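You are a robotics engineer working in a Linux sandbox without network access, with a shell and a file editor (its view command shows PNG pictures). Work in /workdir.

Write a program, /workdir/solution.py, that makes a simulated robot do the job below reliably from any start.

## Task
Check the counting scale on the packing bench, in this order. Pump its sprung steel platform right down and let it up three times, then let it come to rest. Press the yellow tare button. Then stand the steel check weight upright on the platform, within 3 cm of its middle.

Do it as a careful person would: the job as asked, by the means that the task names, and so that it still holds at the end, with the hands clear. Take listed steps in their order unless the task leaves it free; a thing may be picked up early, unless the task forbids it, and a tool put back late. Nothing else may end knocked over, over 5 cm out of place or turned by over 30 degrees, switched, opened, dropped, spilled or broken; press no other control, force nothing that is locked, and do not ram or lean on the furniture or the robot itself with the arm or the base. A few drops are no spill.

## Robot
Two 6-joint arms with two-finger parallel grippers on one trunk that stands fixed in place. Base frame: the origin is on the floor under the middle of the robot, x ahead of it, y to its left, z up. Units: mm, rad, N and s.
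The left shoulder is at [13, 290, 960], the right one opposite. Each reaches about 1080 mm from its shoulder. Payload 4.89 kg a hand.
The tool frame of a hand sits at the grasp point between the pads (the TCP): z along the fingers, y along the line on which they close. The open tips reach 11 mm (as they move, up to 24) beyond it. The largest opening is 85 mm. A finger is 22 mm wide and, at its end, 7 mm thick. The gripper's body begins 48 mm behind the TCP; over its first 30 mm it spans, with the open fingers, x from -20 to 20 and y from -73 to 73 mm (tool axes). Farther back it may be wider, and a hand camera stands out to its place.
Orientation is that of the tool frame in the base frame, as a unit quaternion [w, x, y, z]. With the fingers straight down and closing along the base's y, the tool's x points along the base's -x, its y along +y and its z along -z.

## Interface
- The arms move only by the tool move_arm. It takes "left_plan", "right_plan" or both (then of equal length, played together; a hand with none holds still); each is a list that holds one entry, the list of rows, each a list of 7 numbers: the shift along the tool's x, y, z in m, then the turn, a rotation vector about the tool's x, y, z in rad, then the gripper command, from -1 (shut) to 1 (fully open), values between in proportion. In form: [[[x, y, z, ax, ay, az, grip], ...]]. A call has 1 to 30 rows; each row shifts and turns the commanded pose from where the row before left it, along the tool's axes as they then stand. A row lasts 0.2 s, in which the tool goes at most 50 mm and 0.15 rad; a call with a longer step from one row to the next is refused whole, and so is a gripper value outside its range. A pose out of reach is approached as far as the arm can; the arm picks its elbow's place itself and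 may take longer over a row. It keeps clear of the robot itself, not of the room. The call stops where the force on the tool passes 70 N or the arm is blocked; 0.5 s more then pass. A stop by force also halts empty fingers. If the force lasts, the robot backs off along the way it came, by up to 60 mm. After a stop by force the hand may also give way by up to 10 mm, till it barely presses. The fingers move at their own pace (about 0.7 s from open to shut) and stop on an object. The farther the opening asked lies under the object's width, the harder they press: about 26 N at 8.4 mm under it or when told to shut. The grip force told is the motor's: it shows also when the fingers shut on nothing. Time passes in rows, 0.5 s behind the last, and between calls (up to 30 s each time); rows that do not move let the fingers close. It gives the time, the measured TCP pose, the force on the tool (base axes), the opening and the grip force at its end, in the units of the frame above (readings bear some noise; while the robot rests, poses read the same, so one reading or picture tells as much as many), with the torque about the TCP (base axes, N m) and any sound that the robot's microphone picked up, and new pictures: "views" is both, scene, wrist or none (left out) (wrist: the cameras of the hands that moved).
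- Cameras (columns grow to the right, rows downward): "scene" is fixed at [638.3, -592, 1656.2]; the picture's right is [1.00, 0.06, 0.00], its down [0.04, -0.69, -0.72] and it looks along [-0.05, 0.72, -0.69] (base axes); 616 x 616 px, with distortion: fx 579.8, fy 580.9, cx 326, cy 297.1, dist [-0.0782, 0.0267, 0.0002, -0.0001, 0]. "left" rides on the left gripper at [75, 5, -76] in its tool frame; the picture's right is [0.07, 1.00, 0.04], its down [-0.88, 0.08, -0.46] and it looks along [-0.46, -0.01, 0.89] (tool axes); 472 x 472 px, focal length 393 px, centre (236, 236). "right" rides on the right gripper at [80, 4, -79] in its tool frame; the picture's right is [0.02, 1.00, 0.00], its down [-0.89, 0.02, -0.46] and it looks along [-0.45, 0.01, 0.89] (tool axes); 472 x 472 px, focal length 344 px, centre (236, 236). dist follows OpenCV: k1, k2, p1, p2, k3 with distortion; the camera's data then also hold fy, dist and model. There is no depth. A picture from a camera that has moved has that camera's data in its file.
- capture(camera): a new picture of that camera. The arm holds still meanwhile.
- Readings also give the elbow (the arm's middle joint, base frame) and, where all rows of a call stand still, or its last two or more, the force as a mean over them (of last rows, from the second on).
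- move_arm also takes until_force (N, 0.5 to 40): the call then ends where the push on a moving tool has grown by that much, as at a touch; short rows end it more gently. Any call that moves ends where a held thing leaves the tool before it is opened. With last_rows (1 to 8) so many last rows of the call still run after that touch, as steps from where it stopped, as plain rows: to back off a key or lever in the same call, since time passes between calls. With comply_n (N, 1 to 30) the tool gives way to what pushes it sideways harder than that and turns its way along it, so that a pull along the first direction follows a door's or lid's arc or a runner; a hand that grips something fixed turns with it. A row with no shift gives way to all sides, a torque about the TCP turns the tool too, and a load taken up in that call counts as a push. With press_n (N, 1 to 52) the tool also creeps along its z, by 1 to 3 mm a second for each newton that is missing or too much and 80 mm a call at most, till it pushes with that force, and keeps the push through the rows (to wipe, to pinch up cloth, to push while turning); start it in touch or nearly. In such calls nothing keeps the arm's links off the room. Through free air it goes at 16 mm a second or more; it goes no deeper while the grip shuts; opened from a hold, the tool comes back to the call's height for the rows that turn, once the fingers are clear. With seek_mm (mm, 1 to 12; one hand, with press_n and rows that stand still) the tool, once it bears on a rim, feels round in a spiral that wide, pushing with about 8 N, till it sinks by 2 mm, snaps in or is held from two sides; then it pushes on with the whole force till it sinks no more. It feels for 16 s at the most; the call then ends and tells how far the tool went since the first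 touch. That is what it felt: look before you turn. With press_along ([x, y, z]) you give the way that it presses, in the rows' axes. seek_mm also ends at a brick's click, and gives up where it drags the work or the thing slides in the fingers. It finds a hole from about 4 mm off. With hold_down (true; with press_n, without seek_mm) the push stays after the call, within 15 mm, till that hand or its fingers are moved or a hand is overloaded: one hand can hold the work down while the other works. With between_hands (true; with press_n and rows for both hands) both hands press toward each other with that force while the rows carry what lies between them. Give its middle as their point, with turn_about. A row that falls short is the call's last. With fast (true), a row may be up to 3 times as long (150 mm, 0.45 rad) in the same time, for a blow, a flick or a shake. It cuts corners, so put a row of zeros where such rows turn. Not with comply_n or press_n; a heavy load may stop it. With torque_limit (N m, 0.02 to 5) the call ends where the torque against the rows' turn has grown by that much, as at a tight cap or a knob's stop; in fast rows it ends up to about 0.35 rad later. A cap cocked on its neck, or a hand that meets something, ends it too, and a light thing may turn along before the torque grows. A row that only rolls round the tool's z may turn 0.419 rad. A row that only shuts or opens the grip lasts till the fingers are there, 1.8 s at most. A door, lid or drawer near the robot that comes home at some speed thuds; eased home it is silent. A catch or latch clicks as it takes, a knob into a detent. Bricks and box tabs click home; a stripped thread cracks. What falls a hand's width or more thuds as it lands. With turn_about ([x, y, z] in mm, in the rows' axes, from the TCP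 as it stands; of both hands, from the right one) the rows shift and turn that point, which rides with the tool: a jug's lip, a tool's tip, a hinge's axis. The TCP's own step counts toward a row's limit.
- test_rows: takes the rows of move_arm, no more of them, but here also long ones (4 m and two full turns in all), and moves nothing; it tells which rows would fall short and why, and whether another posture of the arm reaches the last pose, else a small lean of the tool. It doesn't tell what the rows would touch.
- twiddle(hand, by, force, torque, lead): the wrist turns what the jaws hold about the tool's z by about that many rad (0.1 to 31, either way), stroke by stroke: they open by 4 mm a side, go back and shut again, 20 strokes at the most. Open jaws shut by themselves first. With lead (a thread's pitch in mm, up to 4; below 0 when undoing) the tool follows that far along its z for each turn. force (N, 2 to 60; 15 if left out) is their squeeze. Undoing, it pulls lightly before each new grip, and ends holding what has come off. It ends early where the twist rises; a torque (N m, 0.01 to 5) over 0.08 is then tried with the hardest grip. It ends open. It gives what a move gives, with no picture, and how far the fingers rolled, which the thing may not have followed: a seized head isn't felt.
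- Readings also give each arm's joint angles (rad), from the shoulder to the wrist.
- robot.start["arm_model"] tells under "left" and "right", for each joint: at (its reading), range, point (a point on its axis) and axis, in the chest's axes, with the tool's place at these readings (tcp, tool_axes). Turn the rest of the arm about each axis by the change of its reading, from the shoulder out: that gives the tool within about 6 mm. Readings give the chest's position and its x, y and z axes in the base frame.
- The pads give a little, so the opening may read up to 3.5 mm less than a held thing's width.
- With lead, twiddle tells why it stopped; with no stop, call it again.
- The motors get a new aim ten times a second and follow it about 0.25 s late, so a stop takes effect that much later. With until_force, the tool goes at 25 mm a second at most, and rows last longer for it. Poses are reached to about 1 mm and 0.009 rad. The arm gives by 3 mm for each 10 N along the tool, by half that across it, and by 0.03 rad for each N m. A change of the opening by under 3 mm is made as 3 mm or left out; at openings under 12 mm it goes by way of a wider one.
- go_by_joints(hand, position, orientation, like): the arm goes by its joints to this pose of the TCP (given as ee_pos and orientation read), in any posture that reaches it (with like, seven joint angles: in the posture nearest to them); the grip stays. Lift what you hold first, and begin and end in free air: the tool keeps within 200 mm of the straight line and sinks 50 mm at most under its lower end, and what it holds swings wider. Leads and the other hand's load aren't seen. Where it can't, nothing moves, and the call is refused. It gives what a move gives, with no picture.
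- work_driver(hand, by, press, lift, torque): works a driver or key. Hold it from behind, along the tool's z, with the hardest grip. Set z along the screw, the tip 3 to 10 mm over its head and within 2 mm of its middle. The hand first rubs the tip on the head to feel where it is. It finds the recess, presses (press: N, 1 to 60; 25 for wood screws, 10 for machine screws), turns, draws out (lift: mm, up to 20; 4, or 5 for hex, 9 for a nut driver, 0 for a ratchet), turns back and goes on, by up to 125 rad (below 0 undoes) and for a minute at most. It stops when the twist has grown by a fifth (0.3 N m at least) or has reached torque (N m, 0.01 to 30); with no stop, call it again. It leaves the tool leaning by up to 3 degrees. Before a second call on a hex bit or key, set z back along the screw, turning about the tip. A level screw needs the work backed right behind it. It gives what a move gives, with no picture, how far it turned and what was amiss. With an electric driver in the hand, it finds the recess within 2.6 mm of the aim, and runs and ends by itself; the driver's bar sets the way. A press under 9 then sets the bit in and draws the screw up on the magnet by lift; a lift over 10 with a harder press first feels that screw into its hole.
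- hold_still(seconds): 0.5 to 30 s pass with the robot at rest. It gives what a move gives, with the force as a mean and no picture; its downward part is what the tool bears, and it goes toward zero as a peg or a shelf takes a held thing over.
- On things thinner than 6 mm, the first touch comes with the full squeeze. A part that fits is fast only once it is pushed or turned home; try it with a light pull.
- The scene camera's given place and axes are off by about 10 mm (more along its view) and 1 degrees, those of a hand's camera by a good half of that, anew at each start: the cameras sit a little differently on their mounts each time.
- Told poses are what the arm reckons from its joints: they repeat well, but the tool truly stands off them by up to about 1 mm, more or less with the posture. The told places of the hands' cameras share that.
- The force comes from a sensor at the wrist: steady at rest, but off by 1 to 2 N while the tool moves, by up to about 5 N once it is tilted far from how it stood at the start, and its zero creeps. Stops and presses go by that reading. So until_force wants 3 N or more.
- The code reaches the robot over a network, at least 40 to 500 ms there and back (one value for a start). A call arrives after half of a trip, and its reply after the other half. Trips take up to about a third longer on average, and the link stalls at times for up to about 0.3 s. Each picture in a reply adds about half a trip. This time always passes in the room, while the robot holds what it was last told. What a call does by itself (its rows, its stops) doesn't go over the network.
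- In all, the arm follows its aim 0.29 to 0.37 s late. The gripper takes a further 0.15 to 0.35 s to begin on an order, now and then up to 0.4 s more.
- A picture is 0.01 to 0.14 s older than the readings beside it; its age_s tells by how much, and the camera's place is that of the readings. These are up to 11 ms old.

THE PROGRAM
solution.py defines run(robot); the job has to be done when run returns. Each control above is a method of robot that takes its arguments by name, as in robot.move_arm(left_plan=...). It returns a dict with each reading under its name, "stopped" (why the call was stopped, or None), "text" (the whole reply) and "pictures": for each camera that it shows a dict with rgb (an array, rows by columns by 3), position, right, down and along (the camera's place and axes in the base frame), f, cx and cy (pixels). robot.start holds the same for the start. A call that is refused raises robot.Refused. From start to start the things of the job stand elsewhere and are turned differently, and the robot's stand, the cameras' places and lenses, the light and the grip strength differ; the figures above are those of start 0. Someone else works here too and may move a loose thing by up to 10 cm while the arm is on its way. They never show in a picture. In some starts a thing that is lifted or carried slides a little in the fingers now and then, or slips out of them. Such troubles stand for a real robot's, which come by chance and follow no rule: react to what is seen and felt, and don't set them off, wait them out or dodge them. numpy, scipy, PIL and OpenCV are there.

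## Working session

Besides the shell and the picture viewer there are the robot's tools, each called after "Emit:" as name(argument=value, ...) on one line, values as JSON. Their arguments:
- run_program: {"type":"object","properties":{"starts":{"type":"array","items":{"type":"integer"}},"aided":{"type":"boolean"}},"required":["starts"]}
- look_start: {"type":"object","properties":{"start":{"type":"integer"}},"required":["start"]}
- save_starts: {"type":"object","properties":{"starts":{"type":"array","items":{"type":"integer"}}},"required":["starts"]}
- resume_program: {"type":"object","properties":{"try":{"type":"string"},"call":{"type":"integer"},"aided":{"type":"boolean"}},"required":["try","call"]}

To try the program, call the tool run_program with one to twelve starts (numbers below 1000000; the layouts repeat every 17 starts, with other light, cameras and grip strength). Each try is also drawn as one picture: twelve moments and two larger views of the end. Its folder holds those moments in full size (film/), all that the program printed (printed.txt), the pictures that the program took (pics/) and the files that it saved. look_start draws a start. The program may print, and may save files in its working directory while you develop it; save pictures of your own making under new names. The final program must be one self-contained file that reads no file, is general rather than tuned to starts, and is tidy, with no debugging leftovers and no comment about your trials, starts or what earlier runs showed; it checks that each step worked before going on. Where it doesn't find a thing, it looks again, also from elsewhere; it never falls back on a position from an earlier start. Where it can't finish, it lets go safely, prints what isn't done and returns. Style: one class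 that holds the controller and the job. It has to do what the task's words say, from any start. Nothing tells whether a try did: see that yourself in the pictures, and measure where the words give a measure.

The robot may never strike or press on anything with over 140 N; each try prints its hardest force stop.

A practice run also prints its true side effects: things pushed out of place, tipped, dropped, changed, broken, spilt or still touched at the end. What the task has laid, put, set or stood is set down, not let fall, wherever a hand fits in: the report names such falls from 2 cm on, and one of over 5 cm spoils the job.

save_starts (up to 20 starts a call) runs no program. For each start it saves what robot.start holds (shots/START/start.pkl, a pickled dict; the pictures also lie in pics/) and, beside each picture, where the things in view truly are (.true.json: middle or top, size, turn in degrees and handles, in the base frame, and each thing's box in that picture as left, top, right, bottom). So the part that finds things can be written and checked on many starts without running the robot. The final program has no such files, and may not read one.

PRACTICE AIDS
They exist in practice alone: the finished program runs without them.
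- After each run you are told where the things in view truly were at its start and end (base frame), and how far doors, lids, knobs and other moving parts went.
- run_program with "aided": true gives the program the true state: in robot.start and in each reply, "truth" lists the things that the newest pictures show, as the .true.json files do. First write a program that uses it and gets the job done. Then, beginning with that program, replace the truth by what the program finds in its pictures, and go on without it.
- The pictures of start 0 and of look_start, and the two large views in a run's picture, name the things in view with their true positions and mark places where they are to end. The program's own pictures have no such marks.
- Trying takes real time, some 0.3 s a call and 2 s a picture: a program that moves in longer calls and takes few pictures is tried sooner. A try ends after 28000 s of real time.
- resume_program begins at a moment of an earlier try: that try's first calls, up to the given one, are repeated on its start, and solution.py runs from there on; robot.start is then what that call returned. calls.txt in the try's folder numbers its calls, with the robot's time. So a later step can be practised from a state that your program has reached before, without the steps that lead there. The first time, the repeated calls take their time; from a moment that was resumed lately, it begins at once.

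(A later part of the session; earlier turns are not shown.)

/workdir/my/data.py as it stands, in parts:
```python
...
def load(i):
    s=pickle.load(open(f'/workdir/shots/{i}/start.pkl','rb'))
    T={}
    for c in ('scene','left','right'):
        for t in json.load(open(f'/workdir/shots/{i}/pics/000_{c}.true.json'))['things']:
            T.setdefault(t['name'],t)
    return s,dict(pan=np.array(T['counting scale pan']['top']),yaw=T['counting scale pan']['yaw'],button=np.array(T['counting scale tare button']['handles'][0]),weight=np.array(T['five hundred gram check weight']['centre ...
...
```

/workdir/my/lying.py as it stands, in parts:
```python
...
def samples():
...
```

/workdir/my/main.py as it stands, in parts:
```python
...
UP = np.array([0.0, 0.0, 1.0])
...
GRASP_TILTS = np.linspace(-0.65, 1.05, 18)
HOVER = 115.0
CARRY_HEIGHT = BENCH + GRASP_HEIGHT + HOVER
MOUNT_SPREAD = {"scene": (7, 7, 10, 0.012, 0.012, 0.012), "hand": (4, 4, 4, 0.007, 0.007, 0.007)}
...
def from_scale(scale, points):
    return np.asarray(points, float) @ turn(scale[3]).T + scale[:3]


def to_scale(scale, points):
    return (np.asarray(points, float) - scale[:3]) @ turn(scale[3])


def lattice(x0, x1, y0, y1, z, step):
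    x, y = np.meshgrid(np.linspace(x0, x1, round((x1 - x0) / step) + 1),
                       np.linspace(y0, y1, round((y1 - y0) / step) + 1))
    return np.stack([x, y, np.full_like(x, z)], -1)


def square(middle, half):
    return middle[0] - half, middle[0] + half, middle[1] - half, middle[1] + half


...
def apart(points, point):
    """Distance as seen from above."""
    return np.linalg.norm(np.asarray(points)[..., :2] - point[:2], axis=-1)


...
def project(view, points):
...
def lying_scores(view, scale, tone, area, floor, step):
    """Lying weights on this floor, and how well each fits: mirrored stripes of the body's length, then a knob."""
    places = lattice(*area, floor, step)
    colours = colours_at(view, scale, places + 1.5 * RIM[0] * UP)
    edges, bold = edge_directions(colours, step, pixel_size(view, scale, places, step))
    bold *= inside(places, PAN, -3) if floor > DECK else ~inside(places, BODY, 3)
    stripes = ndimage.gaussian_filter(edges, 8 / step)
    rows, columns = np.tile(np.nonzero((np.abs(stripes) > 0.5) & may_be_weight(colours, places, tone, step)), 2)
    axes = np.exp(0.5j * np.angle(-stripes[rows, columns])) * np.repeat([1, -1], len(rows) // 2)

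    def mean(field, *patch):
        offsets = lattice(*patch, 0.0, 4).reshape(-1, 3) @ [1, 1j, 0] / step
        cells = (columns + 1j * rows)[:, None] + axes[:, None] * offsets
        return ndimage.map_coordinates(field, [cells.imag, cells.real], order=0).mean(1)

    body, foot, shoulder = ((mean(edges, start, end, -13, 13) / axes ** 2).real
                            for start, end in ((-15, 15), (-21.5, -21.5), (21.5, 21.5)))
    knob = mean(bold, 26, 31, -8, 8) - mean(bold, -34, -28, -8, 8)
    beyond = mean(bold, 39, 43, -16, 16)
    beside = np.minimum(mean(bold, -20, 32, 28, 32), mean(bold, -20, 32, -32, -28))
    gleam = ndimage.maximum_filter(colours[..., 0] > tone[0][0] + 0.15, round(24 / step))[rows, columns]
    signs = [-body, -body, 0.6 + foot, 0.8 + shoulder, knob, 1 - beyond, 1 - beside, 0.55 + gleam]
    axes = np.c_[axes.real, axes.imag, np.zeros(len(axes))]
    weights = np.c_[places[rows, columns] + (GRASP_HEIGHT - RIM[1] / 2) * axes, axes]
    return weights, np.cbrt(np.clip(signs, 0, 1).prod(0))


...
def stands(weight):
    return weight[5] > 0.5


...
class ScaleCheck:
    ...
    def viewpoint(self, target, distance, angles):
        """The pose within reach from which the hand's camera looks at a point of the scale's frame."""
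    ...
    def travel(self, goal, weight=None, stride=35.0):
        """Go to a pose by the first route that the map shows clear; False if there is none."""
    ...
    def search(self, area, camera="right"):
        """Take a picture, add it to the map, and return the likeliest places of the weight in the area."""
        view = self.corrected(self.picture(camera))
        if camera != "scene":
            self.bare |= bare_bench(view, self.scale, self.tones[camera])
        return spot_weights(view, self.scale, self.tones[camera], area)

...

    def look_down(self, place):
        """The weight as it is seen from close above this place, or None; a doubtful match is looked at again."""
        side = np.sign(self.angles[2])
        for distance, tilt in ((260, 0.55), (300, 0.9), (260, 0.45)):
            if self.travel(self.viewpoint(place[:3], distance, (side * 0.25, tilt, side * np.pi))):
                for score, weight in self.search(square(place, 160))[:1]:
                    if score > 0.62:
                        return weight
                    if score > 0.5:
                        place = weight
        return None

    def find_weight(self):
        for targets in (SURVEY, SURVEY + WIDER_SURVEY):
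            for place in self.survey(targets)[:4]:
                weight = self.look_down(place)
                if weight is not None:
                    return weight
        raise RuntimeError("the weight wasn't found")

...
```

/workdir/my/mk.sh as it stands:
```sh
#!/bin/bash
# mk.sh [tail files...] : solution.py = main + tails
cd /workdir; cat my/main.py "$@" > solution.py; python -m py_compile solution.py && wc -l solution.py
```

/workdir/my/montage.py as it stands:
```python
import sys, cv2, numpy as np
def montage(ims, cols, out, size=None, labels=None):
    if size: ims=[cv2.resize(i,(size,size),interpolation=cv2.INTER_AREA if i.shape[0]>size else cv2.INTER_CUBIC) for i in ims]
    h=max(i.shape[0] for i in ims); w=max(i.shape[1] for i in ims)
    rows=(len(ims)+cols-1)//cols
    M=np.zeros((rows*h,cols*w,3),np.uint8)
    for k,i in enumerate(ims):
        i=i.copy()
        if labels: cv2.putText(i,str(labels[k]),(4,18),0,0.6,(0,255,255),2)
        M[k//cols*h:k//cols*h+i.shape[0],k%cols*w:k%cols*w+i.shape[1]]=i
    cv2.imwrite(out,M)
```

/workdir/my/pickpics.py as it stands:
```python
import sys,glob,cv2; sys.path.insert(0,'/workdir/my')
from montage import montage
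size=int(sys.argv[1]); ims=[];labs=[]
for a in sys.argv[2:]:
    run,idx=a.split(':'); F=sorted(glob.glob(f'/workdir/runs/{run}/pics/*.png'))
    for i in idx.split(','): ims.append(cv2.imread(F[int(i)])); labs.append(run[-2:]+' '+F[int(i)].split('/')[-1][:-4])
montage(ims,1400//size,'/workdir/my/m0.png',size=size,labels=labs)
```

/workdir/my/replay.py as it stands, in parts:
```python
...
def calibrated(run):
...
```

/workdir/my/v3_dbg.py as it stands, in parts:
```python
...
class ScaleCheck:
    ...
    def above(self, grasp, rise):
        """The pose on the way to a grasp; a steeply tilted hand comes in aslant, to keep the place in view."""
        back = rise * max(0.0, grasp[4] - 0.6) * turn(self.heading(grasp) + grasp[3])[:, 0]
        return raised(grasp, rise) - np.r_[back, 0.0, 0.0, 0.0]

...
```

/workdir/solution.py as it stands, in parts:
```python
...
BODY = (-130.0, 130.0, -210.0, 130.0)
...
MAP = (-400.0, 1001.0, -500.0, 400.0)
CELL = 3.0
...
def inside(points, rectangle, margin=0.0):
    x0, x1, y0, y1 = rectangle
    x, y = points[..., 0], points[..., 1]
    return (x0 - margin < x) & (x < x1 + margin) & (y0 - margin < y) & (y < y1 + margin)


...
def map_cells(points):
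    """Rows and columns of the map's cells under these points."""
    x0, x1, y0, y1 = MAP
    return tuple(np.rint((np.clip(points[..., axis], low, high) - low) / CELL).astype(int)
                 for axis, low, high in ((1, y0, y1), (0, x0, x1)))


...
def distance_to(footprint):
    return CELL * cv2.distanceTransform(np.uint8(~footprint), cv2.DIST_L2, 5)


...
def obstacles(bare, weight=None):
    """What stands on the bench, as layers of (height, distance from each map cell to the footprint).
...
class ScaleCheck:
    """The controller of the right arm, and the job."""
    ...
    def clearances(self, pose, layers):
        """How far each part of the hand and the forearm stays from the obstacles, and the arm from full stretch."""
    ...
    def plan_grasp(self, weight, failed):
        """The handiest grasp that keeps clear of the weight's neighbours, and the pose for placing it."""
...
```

Emit:
run_program(starts=[56,63,67,74], aided=true)

```text
start 56: the program ran to its end; ended at 427 s after 216 calls; force stops 0; side effects: check weight tipped; picture: runs/022_start56/film.png
truly, at the start (base frame, mm): counting scale platform middle [729.0, 278.0, 953.0], slid to 0.0 (shut -2.0, open 14.0); counting scale tare button middle [671.0, 85.0, 939.0], slid to -0.0 (shut 0.0, open 5.0); five hundred gram check weight middle [984.0, -343.0, 903.0], turned -103.0 degrees; counting scale pan top [729.0, 278.0, 957.0], turned -44.0 degrees
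truly, at the end (base frame, mm): counting scale platform middle [729.0, 278.0, 951.0], slid to 2.0 (shut -2.0, open 14.0); counting scale tare button middle [671.0, 85.0, 939.0], slid to -0.0 (shut 0.0, open 5.0); five hundred gram check weight middle [733.0, 282.0, 981.0], turned 108.0 degrees; counting scale pan top [729.0, 278.0, 955.0], turned -44.0 degrees; finished sensor middle [892.0, -20.0, 914.0], turned -72.0 degrees; finished sensor middle [1025.0, 113.0, 914.0], turned -69.0 degrees; finished sensor middle [799.0, -127.0, 914.0], turned -11.0 degrees; blister sealer ram middle [1080.0, -166.0, 1090.0], slid to 0.0 (shut 0.0, open 55.0); pens drawer middle [700.0, 145.0, 749.0], slid to 0.0 (shut 0.0, open 408.0)
truly, parts that move: counting scale platform slides from -2 (shut) to 14 (open) mm: 0 at the start, 0 to 14 on the way, 2 at the end; counting scale tare button slides from 0 (shut) to 5 (open) mm: -0 at the start, -0 to 5 on the way, -0 at the end; pens drawer slides from 0 (shut) to 408 (open) mm: 0 at the start, 0 to 0 on the way, 0 at the end; blisters drawer slides from 0 (shut) to 408 (open) mm: 0 at the start, 0 to 0 on the way, 0 at the end; blister sealer ram slides from 0 (shut) to 55 (open) mm: 0 at the start, 0 to 0 on the way, 0 at the end; blister sealer lever turns from 0 (shut) to 80 (open) degrees: -0 at the start, -0 to -0 on the way, -0 at the end; blister sealer heat switch turns from 0 (shut) to 90 (open) degrees: 0 at the start, 0 to 0 on the way, 0 at the end; labels drawer slides from 0 (shut) to 408 (open) mm: 0 at the start, 0 to 0 on the way, 0 at the end
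DBG scale [728.5  277.   956.26   5.52] 3
; survey [[612, -271], [298, -82], [356, -262]]; 0.90@614,-273; 0.85@613,-272; 0.32@654,-303 L75; The weight had moved or wasn't reached.
0.64@661,-206; 0.86@662,-203; 0.90@662,-203; 
STOP 124.5 stopped in row 12 (right hand): the force on the tool changed by as mu; The weight had moved or wasn't reached.
0.88@662,-204; g0.30,1.05,3.14; 0.87@661,-203; 0.86@662,-203; pick [0.3  1.05 3.14] 42.0; 
DROP [ 126. -102.] ([172.0, -78.0, -58.0], 90)
The weight slipped out while carried, or wasn't felt to stand.
0.75@174,-80 L2; pick [-1.2   0.35 -3.14] 40.9; 0.71@2,-72 L-117; pick [-0.3   0.95 -3.14] 40.9; 0.58@1,13; 0.55@2,17; 0.51@3,11 L6; survey [[358, -138], [297, -82], [302, -268]]; 0.45@344,-73 L-30; 0.50@300,-257; 0.45@360,-117; 0.48@307,-133; 0.43@303,-209 L-152; 0.43@302,-84; 0.50@296,-265; 0.47@348,-260 L119; 0.48@295,-260; 0.51@304,-262; 0.48@292,-276; 0.50@307,-153; survey [[3, 12], [296, -260], [297, -82]]; 0.56@-2,13; 0.52@-2,18; 0.56@2,9 L11; 0.50@296,-265; 0.50@291,-277; 0.48@295,-260; 0.48@308,-133; 0.45@303,-209 L-151; 0.42@302,-84; 0.49@300,-59; 0.42@350,62; 0.42@299,-60; Stopped, as the weight wasn't found. Not done: standing the weight on the platform.

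start 63: the program ran to its end; ended at 201 s after 95 calls; force stops 0; side effects: none; picture: runs/022_start63/film.png
truly, at the start (base frame, mm): counting scale platform middle [781.0, 109.0, 948.0], slid to 0.0 (shut -2.0, open 14.0); counting scale tare button middle [696.0, -73.0, 934.0], slid to -0.0 (shut 0.0, open 5.0); five hundred gram check weight middle [853.0, -413.0, 899.0], turned 161.0 degrees; counting scale pan top [781.0, 109.0, 952.0], turned -51.0 degrees; finished sensor middle [776.0, -275.0, 909.0], turned -8.0 degrees
truly, at the end (base frame, mm): counting scale platform middle [781.0, 109.0, 946.0], slid to 2.0 (shut -2.0, open 14.0); counting scale tare button middle [696.0, -73.0, 934.0], slid to -0.0 (shut 0.0, open 5.0); five hundred gram check weight middle [787.0, 108.0, 977.0], turned 55.0 degrees; counting scale pan top [781.0, 109.0, 950.0], turned -51.0 degrees
truly, parts that move: counting scale platform slides from -2 (shut) to 14 (open) mm: 0 at the start, 0 to 14 on the way, 2 at the end; counting scale tare button slides from 0 (shut) to 5 (open) mm: -0 at the start, -0 to 5 on the way, -0 at the end; pens drawer slides from 0 (shut) to 408 (open) mm: 0 at the start, 0 to 0 on the way, 0 at the end; blisters drawer slides from 0 (shut) to 408 (open) mm: 0 at the start, 0 to 0 on the way, 0 at the end; blister sealer ram slides from 0 (shut) to 55 (open) mm: 0 at the start, 0 to 0 on the way, 0 at the end; blister sealer lever turns from 0 (shut) to 80 (open) degrees: -0 at the start, -0 to -0 on the way, -0 at the end; labels drawer slides from 0 (shut) to 408 (open) mm: 0 at the start, 0 to 0 on the way, 0 at the end
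DBG scale [780.69 109.83 952.28   5.39] 3
; survey [[452, -270], [286, -80], [263, -218]]; 0.87@454,-270; 0.76@454,-269; 0.81@452,-271; pick [0.2  0.55 3.14] 41.6; 
DROP [132. -65.] ([215.0, -2.0, -58.0], 90)
The weight slipped out while carried, or wasn't felt to stand.
0.60@217,1 L-112; 0.51@217,4; 0.89@215,-2 L-113; pick [-3.1  -0.55 -3.14] 40.8; 0.77@5,5; Done: the platform is pumped, the scale is tared and the weight stands on it.

start 67: the program ran to its end; ended at 278 s after 150 calls; force stops 0; side effects: check weight tipped; check weight on the floor; check weight was dropped, not set down; picture: runs/022_start67/film.png
truly, at the start (base frame, mm): counting scale platform middle [747.0, 216.0, 965.0], slid to 0.0 (shut -2.0, open 14.0); counting scale tare button middle [694.0, 22.0, 951.0], slid to -0.0 (shut 0.0, open 5.0); five hundred gram check weight middle [959.0, -241.0, 915.0], turned -159.0 degrees; counting scale pan top [747.0, 216.0, 969.0], turned -42.0 degrees
truly, at the end (base frame, mm): counting scale platform middle [747.0, 216.0, 965.0], slid to 0.0 (shut -2.0, open 14.0); counting scale tare button middle [694.0, 22.0, 951.0], slid to -0.0 (shut 0.0, open 5.0); counting scale pan top [747.0, 216.0, 969.0], turned -42.0 degrees; finished sensor middle [896.0, -88.0, 926.0], turned -1.0 degrees; finished sensor middle [990.0, 39.0, 926.0], turned -20.0 degrees; finished sensor middle [795.0, -167.0, 926.0], turned -33.0 degrees; blister sealer ram middle [1111.0, -217.0, 1102.0], slid to 0.0 (shut 0.0, open 55.0); pens drawer middle [722.0, 83.0, 761.0], slid to -0.0 (shut 0.0, open 408.0)
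truly, parts that move: counting scale platform slides from -2 (shut) to 14 (open) mm: 0 at the start, 0 to 14 on the way, 0 at the end; counting scale tare button slides from 0 (shut) to 5 (open) mm: -0 at the start, -0 to 5 on the way, -0 at the end; pens drawer slides from 0 (shut) to 408 (open) mm: 0 at the start, 0 to 0 on the way, -0 at the end; blisters drawer slides from 0 (shut) to 408 (open) mm: 0 at the start, 0 to 0 on the way, 0 at the end; blister sealer ram slides from 0 (shut) to 55 (open) mm: 0 at the start, 0 to 0 on the way, 0 at the end
DBG scale [747.4  216.99 968.57   5.55] 3
; survey [[461, -200], [246, -260], [352, -107]]; 0.86@464,-200; 0.86@464,-198; 0.87@464,-198; pick [0.8  0.65 3.14] 42.2; 
DROP [127. -72.] ([649.0, -682.0, -939.0], 90)
The weight slipped out while carried, or wasn't felt to stand.
0.36@247,14; 0.40@203,-190 L103; 0.38@246,17; survey [[253, -273], [352, -107], [274, -138]]; 0.52@253,-260; 0.50@252,-281 L-27; 0.51@253,-254; 0.47@288,-143; 0.50@292,-163 L4; 0.51@281,-148; 0.48@282,-99 L-141; 0.54@254,-271 L-31; 0.53@257,-272 L-29; 0.50@294,-289; 0.48@276,-170; 0.51@260,-258; survey [[352, -107], [258, -252], [275, -138]]; 0.48@288,-143; 0.48@283,-157; 0.45@289,-218; 0.51@253,-259; 0.48@246,-271; 0.50@253,-255; 0.49@283,-98 L-142; 0.53@254,-272 L-31; 0.52@257,-272 L-28; 0.45@283,62 L-158; 0.48@283,-97 L-143; 0.44@324,-89; Stopped, as the weight wasn't found. Not done: standing the weight on the platform.

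start 74: the program ran to its end; ended at 161 s after 81 calls; force stops 0; side effects: check weight was dropped, not set down; five hundred gram check weight was let fall 11 cm into its place; picture: runs/022_start74/film.png
truly, at the start (base frame, mm): counting scale platform middle [750.0, 245.0, 957.0], slid to 0.0 (shut -2.0, open 14.0); counting scale tare button middle [692.0, 53.0, 943.0], slid to -0.0 (shut 0.0, open 5.0); five hundred gram check weight middle [937.0, -305.0, 907.0], turned 78.0 degrees; counting scale pan top [750.0, 245.0, 961.0], turned -43.0 degrees
truly, at the end (base frame, mm): counting scale platform middle [750.0, 245.0, 957.0], slid to 0.0 (shut -2.0, open 14.0); counting scale tare button middle [692.0, 53.0, 943.0], slid to -0.0 (shut 0.0, open 5.0); five hundred gram check weight middle [788.0, 53.0, 907.0], turned 113.0 degrees; counting scale pan top [750.0, 245.0, 961.0], turned -43.0 degrees; finished sensor middle [804.0, -31.0, 918.0], turned -53.0 degrees; finished sensor middle [945.0, -6.0, 918.0], turned -57.0 degrees; pens drawer middle [722.0, 113.0, 753.0], slid to 0.0 (shut 0.0, open 408.0); finished sensor middle [1017.0, 119.0, 918.0], turned -56.0 degrees
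truly, parts that move: counting scale platform slides from -2 (shut) to 14 (open) mm: 0 at the start, 0 to 14 on the way, 0 at the end; counting scale tare button slides from 0 (shut) to 5 (open) mm: -0 at the start, -0 to 5 on the way, -0 at the end; pens drawer slides from 0 (shut) to 408 (open) mm: 0 at the start, 0 to 0 on the way, 0 at the end; blisters drawer slides from 0 (shut) to 408 (open) mm: 0 at the start, 0 to 0 on the way, 0 at the end; blister sealer ram slides from 0 (shut) to 55 (open) mm: 0 at the start, 0 to 0 on the way, 0 at the end; blister sealer lever turns from 0 (shut) to 80 (open) degrees: -0 at the start, -0 to -0 on the way, -0 at the end; labels drawer slides from 0 (shut) to 408 (open) mm: 0 at the start, 0 to 0 on the way, 0 at the end
DBG scale [749.62 245.64 960.63   5.53] 3
; survey [[514, -273], [278, -37], [270, -178]]; 0.87@513,-273; 0.76@512,-273; 0.81@512,-273; pick [0.2  0.55 3.14] 41.6; 
DROP [142. -96.] ([160.0, -113.0, -54.0], 0)
The weight slipped out while carried, or wasn't felt to stand.
0.80@158,-114; 0.54@158,-113; 0.79@159,-114; 
STOP 146.2 stopped in row 7 (right hand): the force on the tool changed by as muc; The weight had moved or wasn't reached.
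0.93@160,-115; Stopped, as the hand can't get at the weight. Not done: standing the weight on the platform.
```

```bash
cd /workdir && ls runs/022_start56/pics/*.png | sed 's/.*\///' | cat -n | sed -n 12,34p | tr '\n' ' '; python my/pickpics.py 460 022_start56:16,17,20,22,23,24
```

```text
    12	061_right.png     13	064_right.png     14	069_right.png     15	071_right.png     16	076_right.png     17	081_right.png     18	083_right.png     19	089_right.png     20	094_right.png     21	097_right.png     22	110_right.png     23	114_right.png     24	138_right.png     25	165_right.png     26	167_right.png     27	170_right.png     28	171_scene.png     29	176_right.png     30	178_right.png     31	180_right.png     32	182_right.png     33	185_right.png     34	187_right.png 
```

View /workdir/my/m0.png

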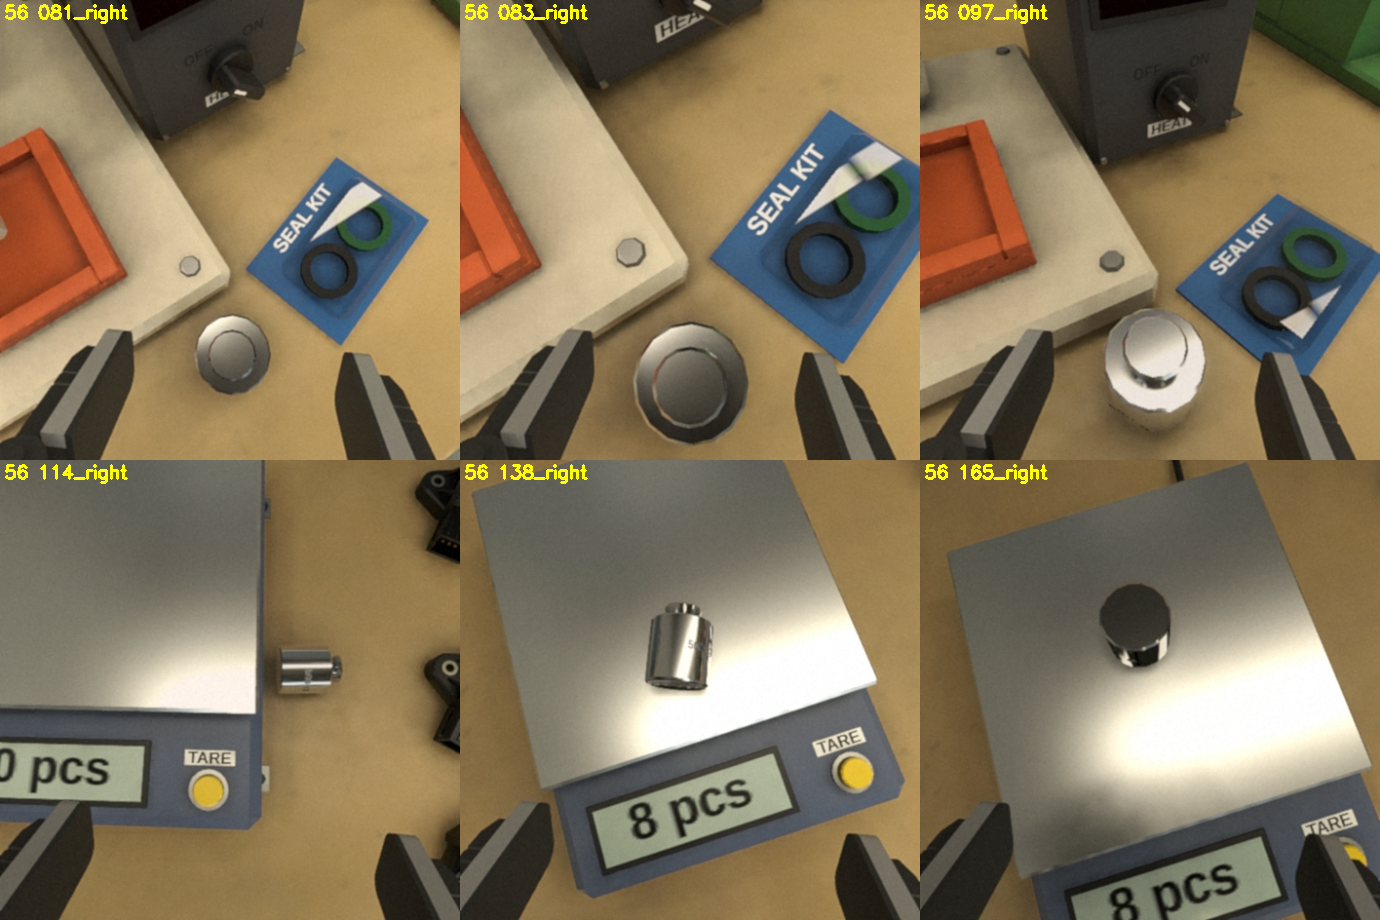

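```bash
cd /workdir && cat my/t_grasp.py | head -50; echo ----; cat my/t_l5.py; ls runs/*/lay.pkl runs/*/drop.pkl
```

```text
import sys,pickle; sys.path[:0]=['/workdir','/workdir/my']
import numpy as np, solution as S, replay
def offline(run, upto=None):
    n=int(run.split('start')[1]); V,pose,tone=replay.calibrated(run)
    class R: start=pickle.load(open(f'/workdir/shots/{n}/start.pkl','rb'))
    c=S.ScaleCheck(R); c.scale=pose; c.tones=tone
    c.bare=np.any([S.bare_bench(v,pose,tone['right']) for k,v in list(V.items())[:upto] if k.endswith('right') and k!='000_right'],axis=0)
    c.angles=np.array([0.25,0.9,np.pi])
    return c,V
if __name__=='__main__':
    c,V=offline('013_start30',40)
    w=np.array([155.,-92,-80]); failed=[]; L=S.obstacles(c.bare,w)
    print(S.to_scale(c.scale,c.base), np.degrees(c.heading(S.from_scale(c.scale,w))-c.scale[3])%360)
    for i in range(6):
        g=c.plan_grasp(w,failed); failed.append(g)
        print(g[3:], [(r,int(c.clearances(c.above(g,r),L).argmin()),round(c.clearances(c.above(g,r),L).min())) for r in (60,50,40,30,20,10,0)])
----
from lying import *
out=[];fp=[]
for r,v,scale,tone,W in samples():
    u=project(v,from_scale(scale,W[None,:3]+20*UP))[0]; d=np.linalg.norm(from_scale(scale,W[:3])-v['position']); t=time.time()
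    F=spot_weights(v,scale,tone,MAP if d>300 else square(W,160)); t=time.time()-t
    fp+=[(round(float(s),2),round(d),bool(stands(w)),w[:2].round().tolist()) for s,w in F if apart(w,W)>25 or stands(w)]
    if ((25<u)&(u<v['image'].shape[0]-25)).all():
        m=[(k,s,w) for k,(s,w) in enumerate(F) if apart(w,W)<25 and not stands(w)]
        out.append((round(d),f"#{m[0][0]} {m[0][1]:.2f} e{apart(m[0][2],W):.0f} a{np.degrees(np.arccos(np.clip(m[0][2][3:]@W[3:],-1,1))):.0f}" if m else 'miss'))
print(' | '.join(f"{d}: {o}" for d,o in sorted(out))); print(sorted(fp)[::-1][:8]); print([f for f in sorted(fp)[::-1] if f[1]<300][:4], t)
runs/011_start28/drop.pkl
runs/011_start29/drop.pkl
runs/011_start30/drop.pkl
runs/011_start32/drop.pkl
runs/011_start33/drop.pkl
runs/014_start47/lay.pkl
runs/014_start48/lay.pkl
runs/014_start49/lay.pkl
```

```bash
cd /workdir && my/mk.sh && sed -n 1,30p my/lying.py && sed -n 1,40p my/replay.py && cd my && python t_l5.py
```

```text
984 solution.py
import sys,pickle,glob,time; sys.path[:0]=['/workdir','/workdir/my']
import numpy as np, cv2, solution as S
from solution import *
np.set_printoptions(suppress=True,precision=2,linewidth=200)
def with_image(v):
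    r,g,b=cv2.split(np.log(cv2.GaussianBlur(v['rgb'].astype(np.float32),(0,0),0.8)+12.0)); return dict(v,image=cv2.merge([(r+g+b)/3,(r+g)/2-b,r-g]))
def samples():
    out=[]
    for f in sorted(glob.glob('/workdir/runs/*/lay.pkl')):
        scale,tones,log=pickle.load(open(f,'rb'))
        for v,W,t in log:
            if t: out.append((f.split('/')[-2],with_image(v),scale,tones[v['camera']],np.r_[t[0][:2],W[2:]]))
    for r,a in (('011_start28',119),('011_start32',-53)):
        scale,tones,log=pickle.load(open(f'/workdir/runs/{r}/drop.pkl','rb')); c=to_scale(scale,[t for v,t in log if t][-1][0]['centre']); a=np.radians(a)
        for v,t in log:
            if t: out.append((r,v,scale,tones[v['camera']],np.r_[c[:2],BENCH,np.cos(a),np.sin(a),0]))
    return out
if __name__=='__main__':
    from montage import montage
    ims=[];labs=[]
    for r,v,scale,tone,W in samples():
        d=np.linalg.norm(from_scale(scale,W[:3])-v['position'])
        if d<300:
            P=lattice(*square(W,60),W[2],0.5); ims.append(cv2.remap(np.ascontiguousarray(v['rgb'][...,::-1]),project(v,from_scale(scale,P+25*UP)).astype(np.float32),None,1)[::-1].copy()); labs.append(f"{r[-2:]} {np.degrees(np.arctan2(W[4],W[3])):.0f}")
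    montage(ims,7,'/workdir/my/m0.png',size=190,labels=labs)
import sys,glob,os,pickle,re; sys.path[:0]=['/workdir','/workdir/my']
import numpy as np, data, solution as S
np.set_printoptions(suppress=True,precision=2,linewidth=200)
def views(run):
    out={}
    for f in sorted(glob.glob(f'/workdir/runs/{run}/pics/*.png')):
        k=f.split('/')[-1][:-4]; p=data.loadpic(f); v=S.make_view(k.split('_')[1],p); v['rgb']=p['rgb']; out[k]=v
    return out
def calibrated(run):
    V=views(run); f=f'/workdir/runs/{run}/cal.pkl'
    keys=['000_scene']+[k for k in V if k.endswith('right') and k!='000_right'][:2]
    if not os.path.exists(f):
        sg=[]
        for k in keys:
            r=S.sight_scale(V[k])
            if r: sg.append((V[k],r[1])); pose=r[0]
        z=float(re.findall(r'DBG scale \[ *\S+ +\S+ +(\S+)',open(f'/workdir/runs/{run}/printed.txt').read())[-1])
        pickle.dump(S.adjust(sg,pose,z),open(f,'wb'))
    pose,err=pickle.load(open(f,'rb'))
    V={k:S.remounted(v,err[v['camera']]) for k,v in V.items() if v['camera'] in err}
    tone={c:S.tones([V[k] for k in keys if k.endswith(c)],pose) for c in err}
    return V,pose,tone
if __name__=='__main__':
    for run in sys.argv[1:]:
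        V,pose,tone=calibrated(run)
        for k,v in list(V.items())[6:]:
            F=S.spot_weights(v,pose,tone[v['camera']],S.MAP)
            print(k,round(S.to_scale(pose,v['position'])[2]),[(round(float(s),2),p.round(1).tolist()) for s,p in F[:3]])
235: #0 0.74 e3 a2 | 237: #0 0.78 e1 a2 | 243: #0 0.75 e3 a1 | 245: #0 0.74 e3 a3 | 245: #0 0.84 e6 a3 | 248: #0 0.69 e2 a11 | 248: #0 0.89 e4 a1 | 249: #0 0.76 e7 a4 | 253: #0 0.85 e6 a0 | 254: #0 0.86 e0 a1 | 255: #0 0.83 e1 a2 | 258: #0 0.76 e2 a5 | 258: #0 0.82 e2 a0 | 258: #0 0.87 e2 a3 | 343: #0 0.88 e1 a1 | 348: #0 0.81 e2 a1 | 419: #2 0.43 e6 a11 | 430: #0 0.83 e2 a1 | 436: #0 0.85 e4 a1 | 452: #0 0.73 e5 a2 | 463: #0 0.76 e5 a5 | 463: miss | 477: #0 0.55 e3 a0 | 484: miss | 497: #0 0.57 e5 a0 | 500: #0 0.78 e2 a1 | 503: #0 0.79 e1 a1 | 506: #0 0.75 e3 a1 | 512: #0 0.68 e7 a2 | 513: #0 0.84 e1 a0 | 521: #1 0.50 e5 a0 | 548: #0 0.71 e9 a5 | 553: #1 0.58 e5 a1 | 808: #0 0.55 e10 a3 | 951: #0 0.53 e11 a1 | 1017: #0 0.73 e12 a1 | 1022: #5 0.39 e10 a1 | 1024: miss | 1033: #0 0.55 e11 a1 | 1070: miss | 1071: #0 0.54 e9 a0 | 1159: #4 0.42 e13 a0 | 1207: miss | 1444: miss
[(0.6, 463, True, [432.0, -260.0]), (0.59, 553, True, [258.0, -203.0]), (0.58, 534, True, [432.0, -259.0]), (0.56, 513, True, [258.0, -203.0]), (0.56, 503, True, [258.0, -202.0]), (0.56, 500, False, [379.0, -275.0]), (0.56, 436, True, [369.0, -214.0]), (0.55, 521, True, [370.0, -213.0])]
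[(0.54, 248, True, [367.0, -212.0]), (0.52, 254, True, [322.0, -89.0]), (0.48, 254, True, [364.0, -230.0]), (0.47, 254, False, [316.0, -104.0])] 0.19995427131652832
```

```bash
cd /workdir/my && cat > t_l6.py <<'E'
from lying import *
import replay
from montage import montage
ims=[];labs=[]
cases=[]
for run,k,W in (('022_start56','138_right',(0,-62,-2,63)),('022_start56','114_right',(172,-78,-80,2)),('021_start76','119_right',(328,-222,-80,26)),('021_start76','121_right',(328,-222,-80,26))):
    V,pose,tone=replay.calibrated(run); a=np.radians(W[3]); cases.append((run,V[k],pose,tone['right'],np.r_[W[:3],np.cos(a),np.sin(a),0]))
cases+=[c for c in samples() if np.linalg.norm(from_scale(c[2],c[4][:3])-c[1]['position'])<350]
for r,v,scale,tone,W in cases:
    w,s=lying_scores(v,scale,tone,square(W,100),W[2],1.5)
    near=apart(w,W)<25; d=w[:,3:]@W[3:]
    good,bad=s*near*(d>0.9),s*near*(d<-0.9)
    eye=to_scale(scale,v['position'])-W[:3]
    print(r,W[2],f"right {good.max():.2f} wrong {bad.max():.2f} slant along {eye@W[3:]/eye[2]:.2f}")
    P=lattice(*square(W,60),W[2],0.5); ims.append(cv2.remap(np.ascontiguousarray(v['rgb'][...,::-1]),project(v,from_scale(scale,P+30*UP)).astype(np.float32),None,1)[::-1].copy()); labs.append(f"{good.max():.2f} {bad.max():.2f}")
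montage(ims,7,'/workdir/my/m0.png',size=190,labels=labs)
E
python t_l6.py
```

```text
022_start56 -2.0 right 0.36 wrong 0.71 slant along -0.26
022_start56 -80.0 right 0.71 wrong 0.40 slant along -0.18
021_start76 -80.0 right 0.56 wrong 0.35 slant along -0.50
021_start76 -80.0 right 0.70 wrong 0.64 slant along -0.84
014_start47 -80.0 right 0.87 wrong 0.29 slant along -0.07
014_start47 -80.0 right 0.86 wrong 0.26 slant along -0.09
014_start47 -2.0 right 0.76 wrong 0.38 slant along -0.06
014_start47 -80.0 right 0.83 wrong 0.33 slant along -0.09
014_start48 -80.0 right 0.69 wrong 0.32 slant along -0.01
014_start48 -80.0 right 0.89 wrong 0.22 slant along 0.01
014_start48 -2.0 right 0.76 wrong 0.26 slant along -0.01
014_start48 -80.0 right 0.84 wrong 0.49 slant along -0.17
014_start49 -80.0 right 0.74 wrong 0.52 slant along -0.20
014_start49 -80.0 right 0.74 wrong 0.38 slant along -0.18
014_start49 -2.0 right 0.75 wrong 0.17 slant along -0.02
014_start49 -80.0 right 0.78 wrong 0.51 slant along -0.23
011_start28 -80.0 right 0.82 wrong 0.37 slant along -0.12
011_start28 -80.0 right 0.82 wrong 0.39 slant along -0.12
011_start32 -80.0 right 0.87 wrong 0.27 slant along 0.07
011_start32 -80.0 right 0.84 wrong 0.29 slant along 0.07
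```

View /workdir/my/m0.png

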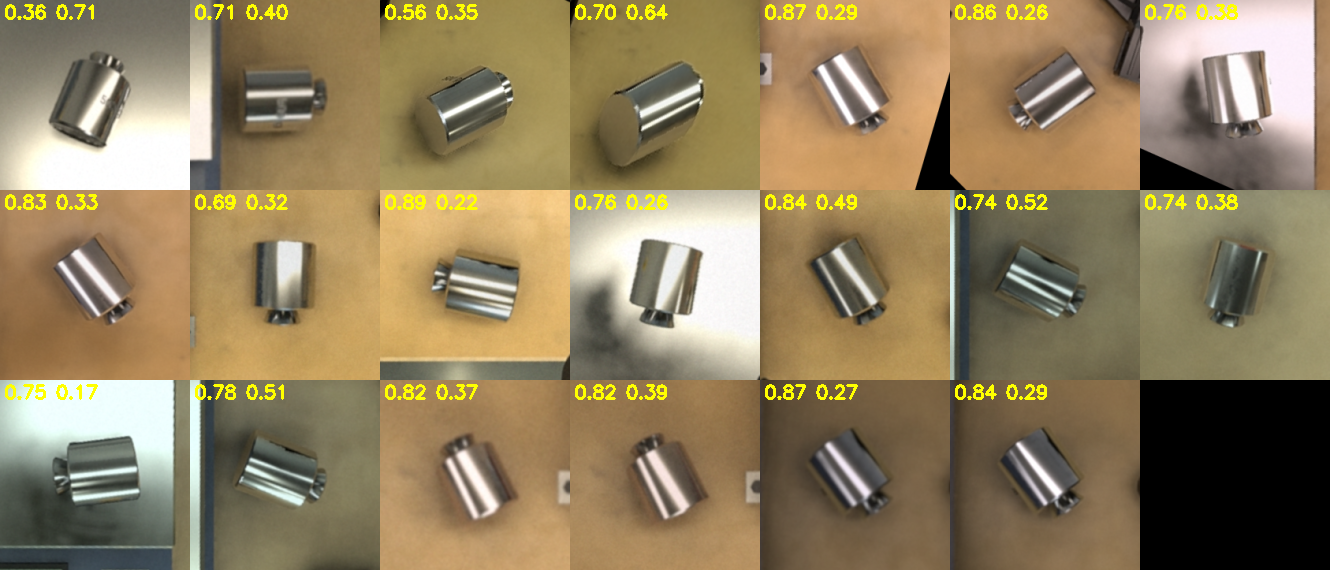

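```bash
cd /workdir/my && cat > t_l7.py <<'E'
from lying import *
import replay, inspect
cases=[]
for run,k,W in (('022_start56','138_right',(0,-62,-2,63)),('022_start56','114_right',(172,-78,-80,2)),('021_start76','119_right',(328,-222,-80,26)),('021_start76','121_right',(328,-222,-80,26))):
    V,pose,tone=replay.calibrated(run); a=np.radians(W[3]); cases.append((run,V[k],pose,tone['right'],np.r_[W[:3],np.cos(a),np.sin(a),0]))
cases+=[c for c in samples() if np.linalg.norm(from_scale(c[2],c[4][:3])-c[1]['position'])<560 and ((25<(u:=project(c[1],from_scale(c[2],c[4][None,:3]+20*UP))[0]))&(u<447)).all()]
cases=cases[:4]+sorted(cases[4:],key=lambda c:np.linalg.norm(from_scale(c[2],c[4][:3])-c[1]['position']))
src=inspect.getsource(S.lying_scores)
def variant(a,b,f,k,y):
    s=src.replace("def mean(field, *patch):","eye = to_scale(scale, view['position']) - places[rows, columns]\n    slants = (eye @ [1, 1j, 0] / axes).real / eye[:, 2]\n    def mean(field, *patch, shift=0.0):")
    s=s.replace("(columns + 1j * rows)[:, None]","(columns + 1j * rows + axes * shift / step)[:, None]")
    s=s.replace("mean(bold, 26, 31, -8, 8) - mean(bold, -34, -28, -8, 8)",f"mean(bold, 26, 31, -8, 8, shift={k}*np.maximum(slants,0)) - mean(bold, {a}, {b}, -8, 8, shift={f}*np.minimum(slants,0))")
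    s=s.replace("mean(bold, 39, 43, -16, 16)",f"mean(bold, 39, 43, -16, 16, shift={y}*np.maximum(slants,0))")
    d=dict(vars(S)); exec(s,d); return d['lying_scores']
for p in ((-34,-28,0,0,0),(-34,-28,30,0,22),(-34,-28,30,22,22),(-32,-26,30,22,22),(-33,-27,33,22,22)):
    fn=variant(*p); out=[];fp=[]
    for r,v,scale,tone,W in cases:
        w,s=fn(v,scale,tone,square(W,200),W[2],1.5)
        near=apart(w,W)<25; d=w[:,3:]@W[3:]
        out.append(((s*near*(d>0.9)).max(initial=0),(s*near*(d<-0.9)).max(initial=0))); fp.append((s*(apart(w,W)>40)).max(initial=0))
    print(p,' '.join(f"{100*a:.0f}/{100*b:.0f}" for a,b in out),'fp',np.sort(fp)[::-1][:3])
E
python t_l7.py
```

```text
(-34, -28, 0, 0, 0) 35/71 71/39 56/35 70/63 74/52 78/51 75/18 73/38 84/48 69/32 89/22 76/27 85/29 86/26 83/32 76/39 87/29 82/38 87/27 82/37 43/32 82/23 85/28 73/24 10/0 75/21 55/18 40/22 56/48 79/34 80/29 75/41 69/24 83/28 50/18 71/22 56/35 fp [0.58 0.56 0.52]
(-34, -28, 30, 0, 22) 68/71 74/39 57/38 58/63 78/51 82/52 75/18 76/38 86/48 69/32 89/23 76/27 85/36 85/26 85/32 76/39 87/29 85/38 88/34 84/37 44/34 86/48 86/38 79/59 10/0 78/32 55/34 49/48 55/48 85/58 80/47 81/41 81/62 85/53 56/45 81/50 71/63 fp [0.58 0.58 0.57]
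(-34, -28, 30, 22, 22) 68/57 74/47 57/36 58/55 78/31 82/38 75/18 76/30 86/28 69/32 89/23 76/26 84/36 85/22 85/28 76/35 87/29 85/28 87/34 84/29 41/34 84/48 85/38 71/59 10/0 68/32 42/34 10/48 55/27 83/58 79/47 81/30 69/62 81/53 48/45 71/50 56/63 fp [0.58 0.58 0.52]
(-32, -26, 30, 22, 22) 62/50 74/40 55/31 56/46 78/25 81/32 75/17 75/30 85/25 68/31 89/22 77/27 83/29 86/22 83/27 76/34 86/29 84/28 86/27 83/29 41/33 83/38 83/29 70/58 9/0 66/31 39/39 26/47 55/20 81/51 77/40 80/29 67/61 81/46 46/44 69/45 53/63 fp [0.58 0.57 0.51]
(-33, -27, 33, 22, 22) 68/54 74/43 57/33 62/49 78/27 82/35 75/16 76/30 86/25 69/31 89/22 77/27 84/33 86/22 85/28 76/36 87/29 84/28 86/33 84/29 41/34 84/46 84/35 70/59 10/0 68/32 40/34 14/48 55/22 82/58 77/47 81/29 68/62 82/52 47/45 71/51 54/63 fp [0.58 0.57 0.52]
```

```bash
cd /workdir && python - <<'E'
s=open('my/main.py').read()
def rep(a,b):
    global s
    assert s.count(a)==1,a
    s=s.replace(a,b)
rep('''np.repeat([1, -1], len(rows) // 2)

    def mean(field, *patch):
''','''np.repeat([1, -1], len(rows) // 2)
    eye = to_scale(scale, view["position"]) - places[rows, columns]
    slants = (eye @ [1, 1j, 0] / axes).real / eye[:, 2]
    foot_face, knob_face = 33 * np.minimum(slants, 0), 22 * np.maximum(slants, 0)

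    def mean(field, *patch, shift=0.0):
''')
rep("(columns + 1j * rows)[:, None]","(columns + 1j * rows + axes * shift / step)[:, None]")
rep("mean(bold, 26, 31, -8, 8) - mean(bold, -34, -28, -8, 8)","mean(bold, 26, 31, -8, 8, shift=knob_face) - mean(bold, -33, -27, -8, 8, shift=foot_face)")
rep("mean(bold, 39, 43, -16, 16)","mean(bold, 39, 43, -16, 16, shift=knob_face)")
old=s[s.index("    def look_down(self, place):"):s.index("    def find_weight(self):")]
rep(old,'''    def look_down(self, place):
        """The weight as it is seen from close above this place, or None.

        A doubtful match is looked at again, and a lying weight's ends are told apart only from straight above.
        """
        side = np.sign(self.angles[2])
        for distance, tilt in ((260, 0.55), (260, PLUMB_VIEW), (300, 0.9), (240, PLUMB_VIEW)):
            if self.travel(self.viewpoint(place[:3], distance, (side * 0.25, tilt, side * np.pi))):
                for score, weight in self.search(square(place, 160))[:1]:
                    if score > 0.62 and (stands(weight) or tilt == PLUMB_VIEW):
                        return weight
                    if score > 0.5:
                        place = weight
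        return None

''')
rep("HOVER = 115.0\n","PLUMB_VIEW = 0.35  # the tilt at which the hand's camera looks straight down\nHOVER = 115.0\n")
open('my/main.py','w').write(s)
E
my/mk.sh; awk 'length>120{print FILENAME": "FNR}' my/main.py; cd my; python t_l5.py; cd ..; python my/pickpics.py 460 022_start74:-4,-3,-2,-1
```

```text
991 solution.py
235: #0 0.78 e3 a2 | 237: #0 0.81 e3 a2 | 243: #0 0.75 e3 a1 | 245: #0 0.76 e3 a3 | 245: #0 0.86 e6 a3 | 248: #0 0.69 e2 a11 | 248: #0 0.89 e1 a1 | 249: #0 0.76 e7 a4 | 253: #0 0.84 e2 a1 | 254: #0 0.86 e0 a1 | 255: #0 0.85 e3 a2 | 258: #0 0.76 e2 a5 | 258: #0 0.84 e2 a0 | 258: #0 0.87 e2 a3 | 343: #0 0.86 e1 a1 | 348: #0 0.83 e2 a1 | 419: #3 0.41 e7 a11 | 430: #0 0.84 e3 a1 | 436: #0 0.84 e4 a1 | 452: #0 0.71 e7 a2 | 463: #0 0.68 e6 a5 | 463: miss | 477: #4 0.40 e4 a0 | 484: #0 0.47 e18 a178 | 497: #0 0.56 e5 a0 | 500: #0 0.82 e4 a1 | 503: #0 0.78 e2 a1 | 506: #0 0.81 e4 a1 | 512: #0 0.69 e5 a2 | 513: #0 0.82 e2 a1 | 521: #2 0.47 e9 a0 | 548: #0 0.70 e3 a6 | 553: #0 0.62 e15 a178 | 808: #0 0.57 e10 a3 | 951: #1 0.49 e10 a1 | 1017: #0 0.70 e12 a1 | 1022: #6 0.39 e13 a2 | 1024: miss | 1033: #4 0.48 e10 a1 | 1070: #0 0.62 e18 a179 | 1071: #0 0.57 e10 a0 | 1159: #0 0.53 e19 a178 | 1207: miss | 1444: miss
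[(0.6, 463, True, [432.0, -260.0]), (0.59, 553, True, [258.0, -203.0]), (0.58, 534, True, [432.0, -259.0]), (0.57, 1070, False, [812.0, -119.0]), (0.56, 513, True, [258.0, -203.0]), (0.56, 503, True, [258.0, -202.0]), (0.56, 436, True, [369.0, -214.0]), (0.55, 1033, False, [809.0, -118.0])]
[(0.54, 248, True, [367.0, -212.0]), (0.52, 254, True, [322.0, -89.0]), (0.48, 254, True, [364.0, -230.0]), (0.47, 253, True, [213.0, -132.0])] 0.19303488731384277
```

View /workdir/my/m0.png

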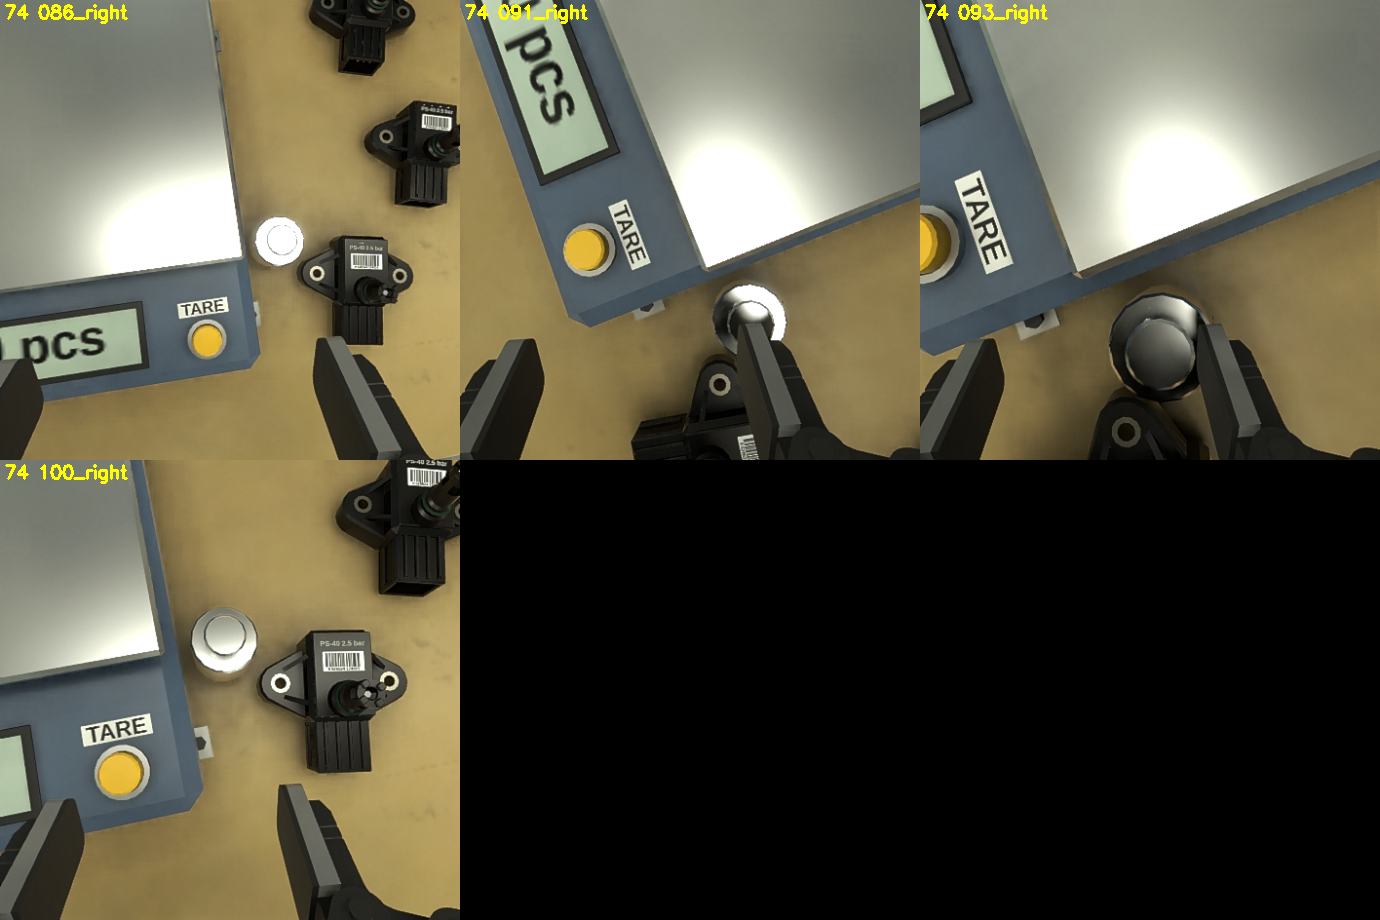

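```bash
cd /workdir/my && nproc && cat > t_cov.py <<'E'
import sys,pickle,glob,time; sys.path[:0]=['/workdir','/workdir/my']
import numpy as np, cv2, solution as S
from solution import *
from multiprocessing import Pool
from montage import montage
def make(f):
    n=int(f.split('start')[1].split('/')[0])
    class R: start=pickle.load(open(f'/workdir/shots/{n%17}/start.pkl','rb'))
    c=ScaleCheck(R); c.scale,c.bare,w,c.base,c.side=pickle.load(open(f,'rb')); c.angles=np.array([0.25,0.55,np.pi])
    c.bare=c.bare|(apart(lattice(*MAP,0.0,CELL),w)<33)
    return n,c,w
def one(f):
    n,c,w=make(f); rng=np.random.default_rng(n); free=distance_to(~c.bare); res=[]
    while len(res)<14:
        a=rng.uniform(0,6.28); W=w.copy(); W[:2]+=rng.uniform(50,100)*np.array([np.cos(a),np.sin(a)])
        if free[map_cells(W[None,:3])][0]<26 or inside(W,BODY,26): continue
        t=time.time()
        try:
            g,p=c.plan_grasp(W,[]); L=[l for l in obstacles(c.bare,W)]; room=c.clearances(g,L)[:-1].min()
        except RuntimeError: room=None
        res.append((W,room,time.time()-t,apart(from_scale(c.scale,W[:3]),c.base)))
    im=cv2.cvtColor(np.uint8(c.bare)*160+50,cv2.COLOR_GRAY2BGR)
    for W,room,_,_ in res:
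        r,k=map_cells(W[None,:3]); cv2.circle(im,(int(k[0]),int(r[0])),3,(0,0,255) if room is None else (0,160,255) if room<0 else (0,160,0),-1)
    return n%17,res,im[::-1][30:290,130:390].copy()
if __name__=='__main__':
    F={}
    for f in sorted(glob.glob('/workdir/runs/01[89]_*/map.pkl')): F[int(f.split('start')[1].split('/')[0])%17]=f
    out=Pool(4).map(one,[F[k] for k in sorted(F)])
    pickle.dump([(F[n],r) for n,r,_ in out],open('cov.pkl','wb'))
    for n,res,_ in out: print(n,'none',[(W[:2].round().astype(int).tolist(),round(d)) for W,r,_,d in res if r is None],'tight',[round(r) for _,r,_,_ in res if r is not None and r<0],f"t{max(x[2] for x in res):.0f}")
    montage([o[2] for o in out],6,'/workdir/my/m0.png',size=230,labels=[str(o[0]) for o in out])
E
OMP_NUM_THREADS=1 timeout 560 python t_cov.py
```

```text
2
0 none [] tight [] t5
1 none [] tight [] t3
2 none [] tight [-8, -9, -7, -3, -2, -8, 0, -5] t3
3 none [([343, -109], 918)] tight [0, 0, -1, -8, -8] t4
4 none [] tight [] t2
5 none [] tight [-1, -1] t3
6 none [] tight [] t2
7 none [] tight [0] t3
8 none [] tight [] t2
9 none [] tight [-5, -6, -4] t3
10 none [] tight [] t7
11 none [] tight [] t0
12 none [] tight [] t2
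13 none [] tight [] t3
14 none [] tight [-6] t3
15 none [] tight [] t1
16 none [] tight [] t3
```

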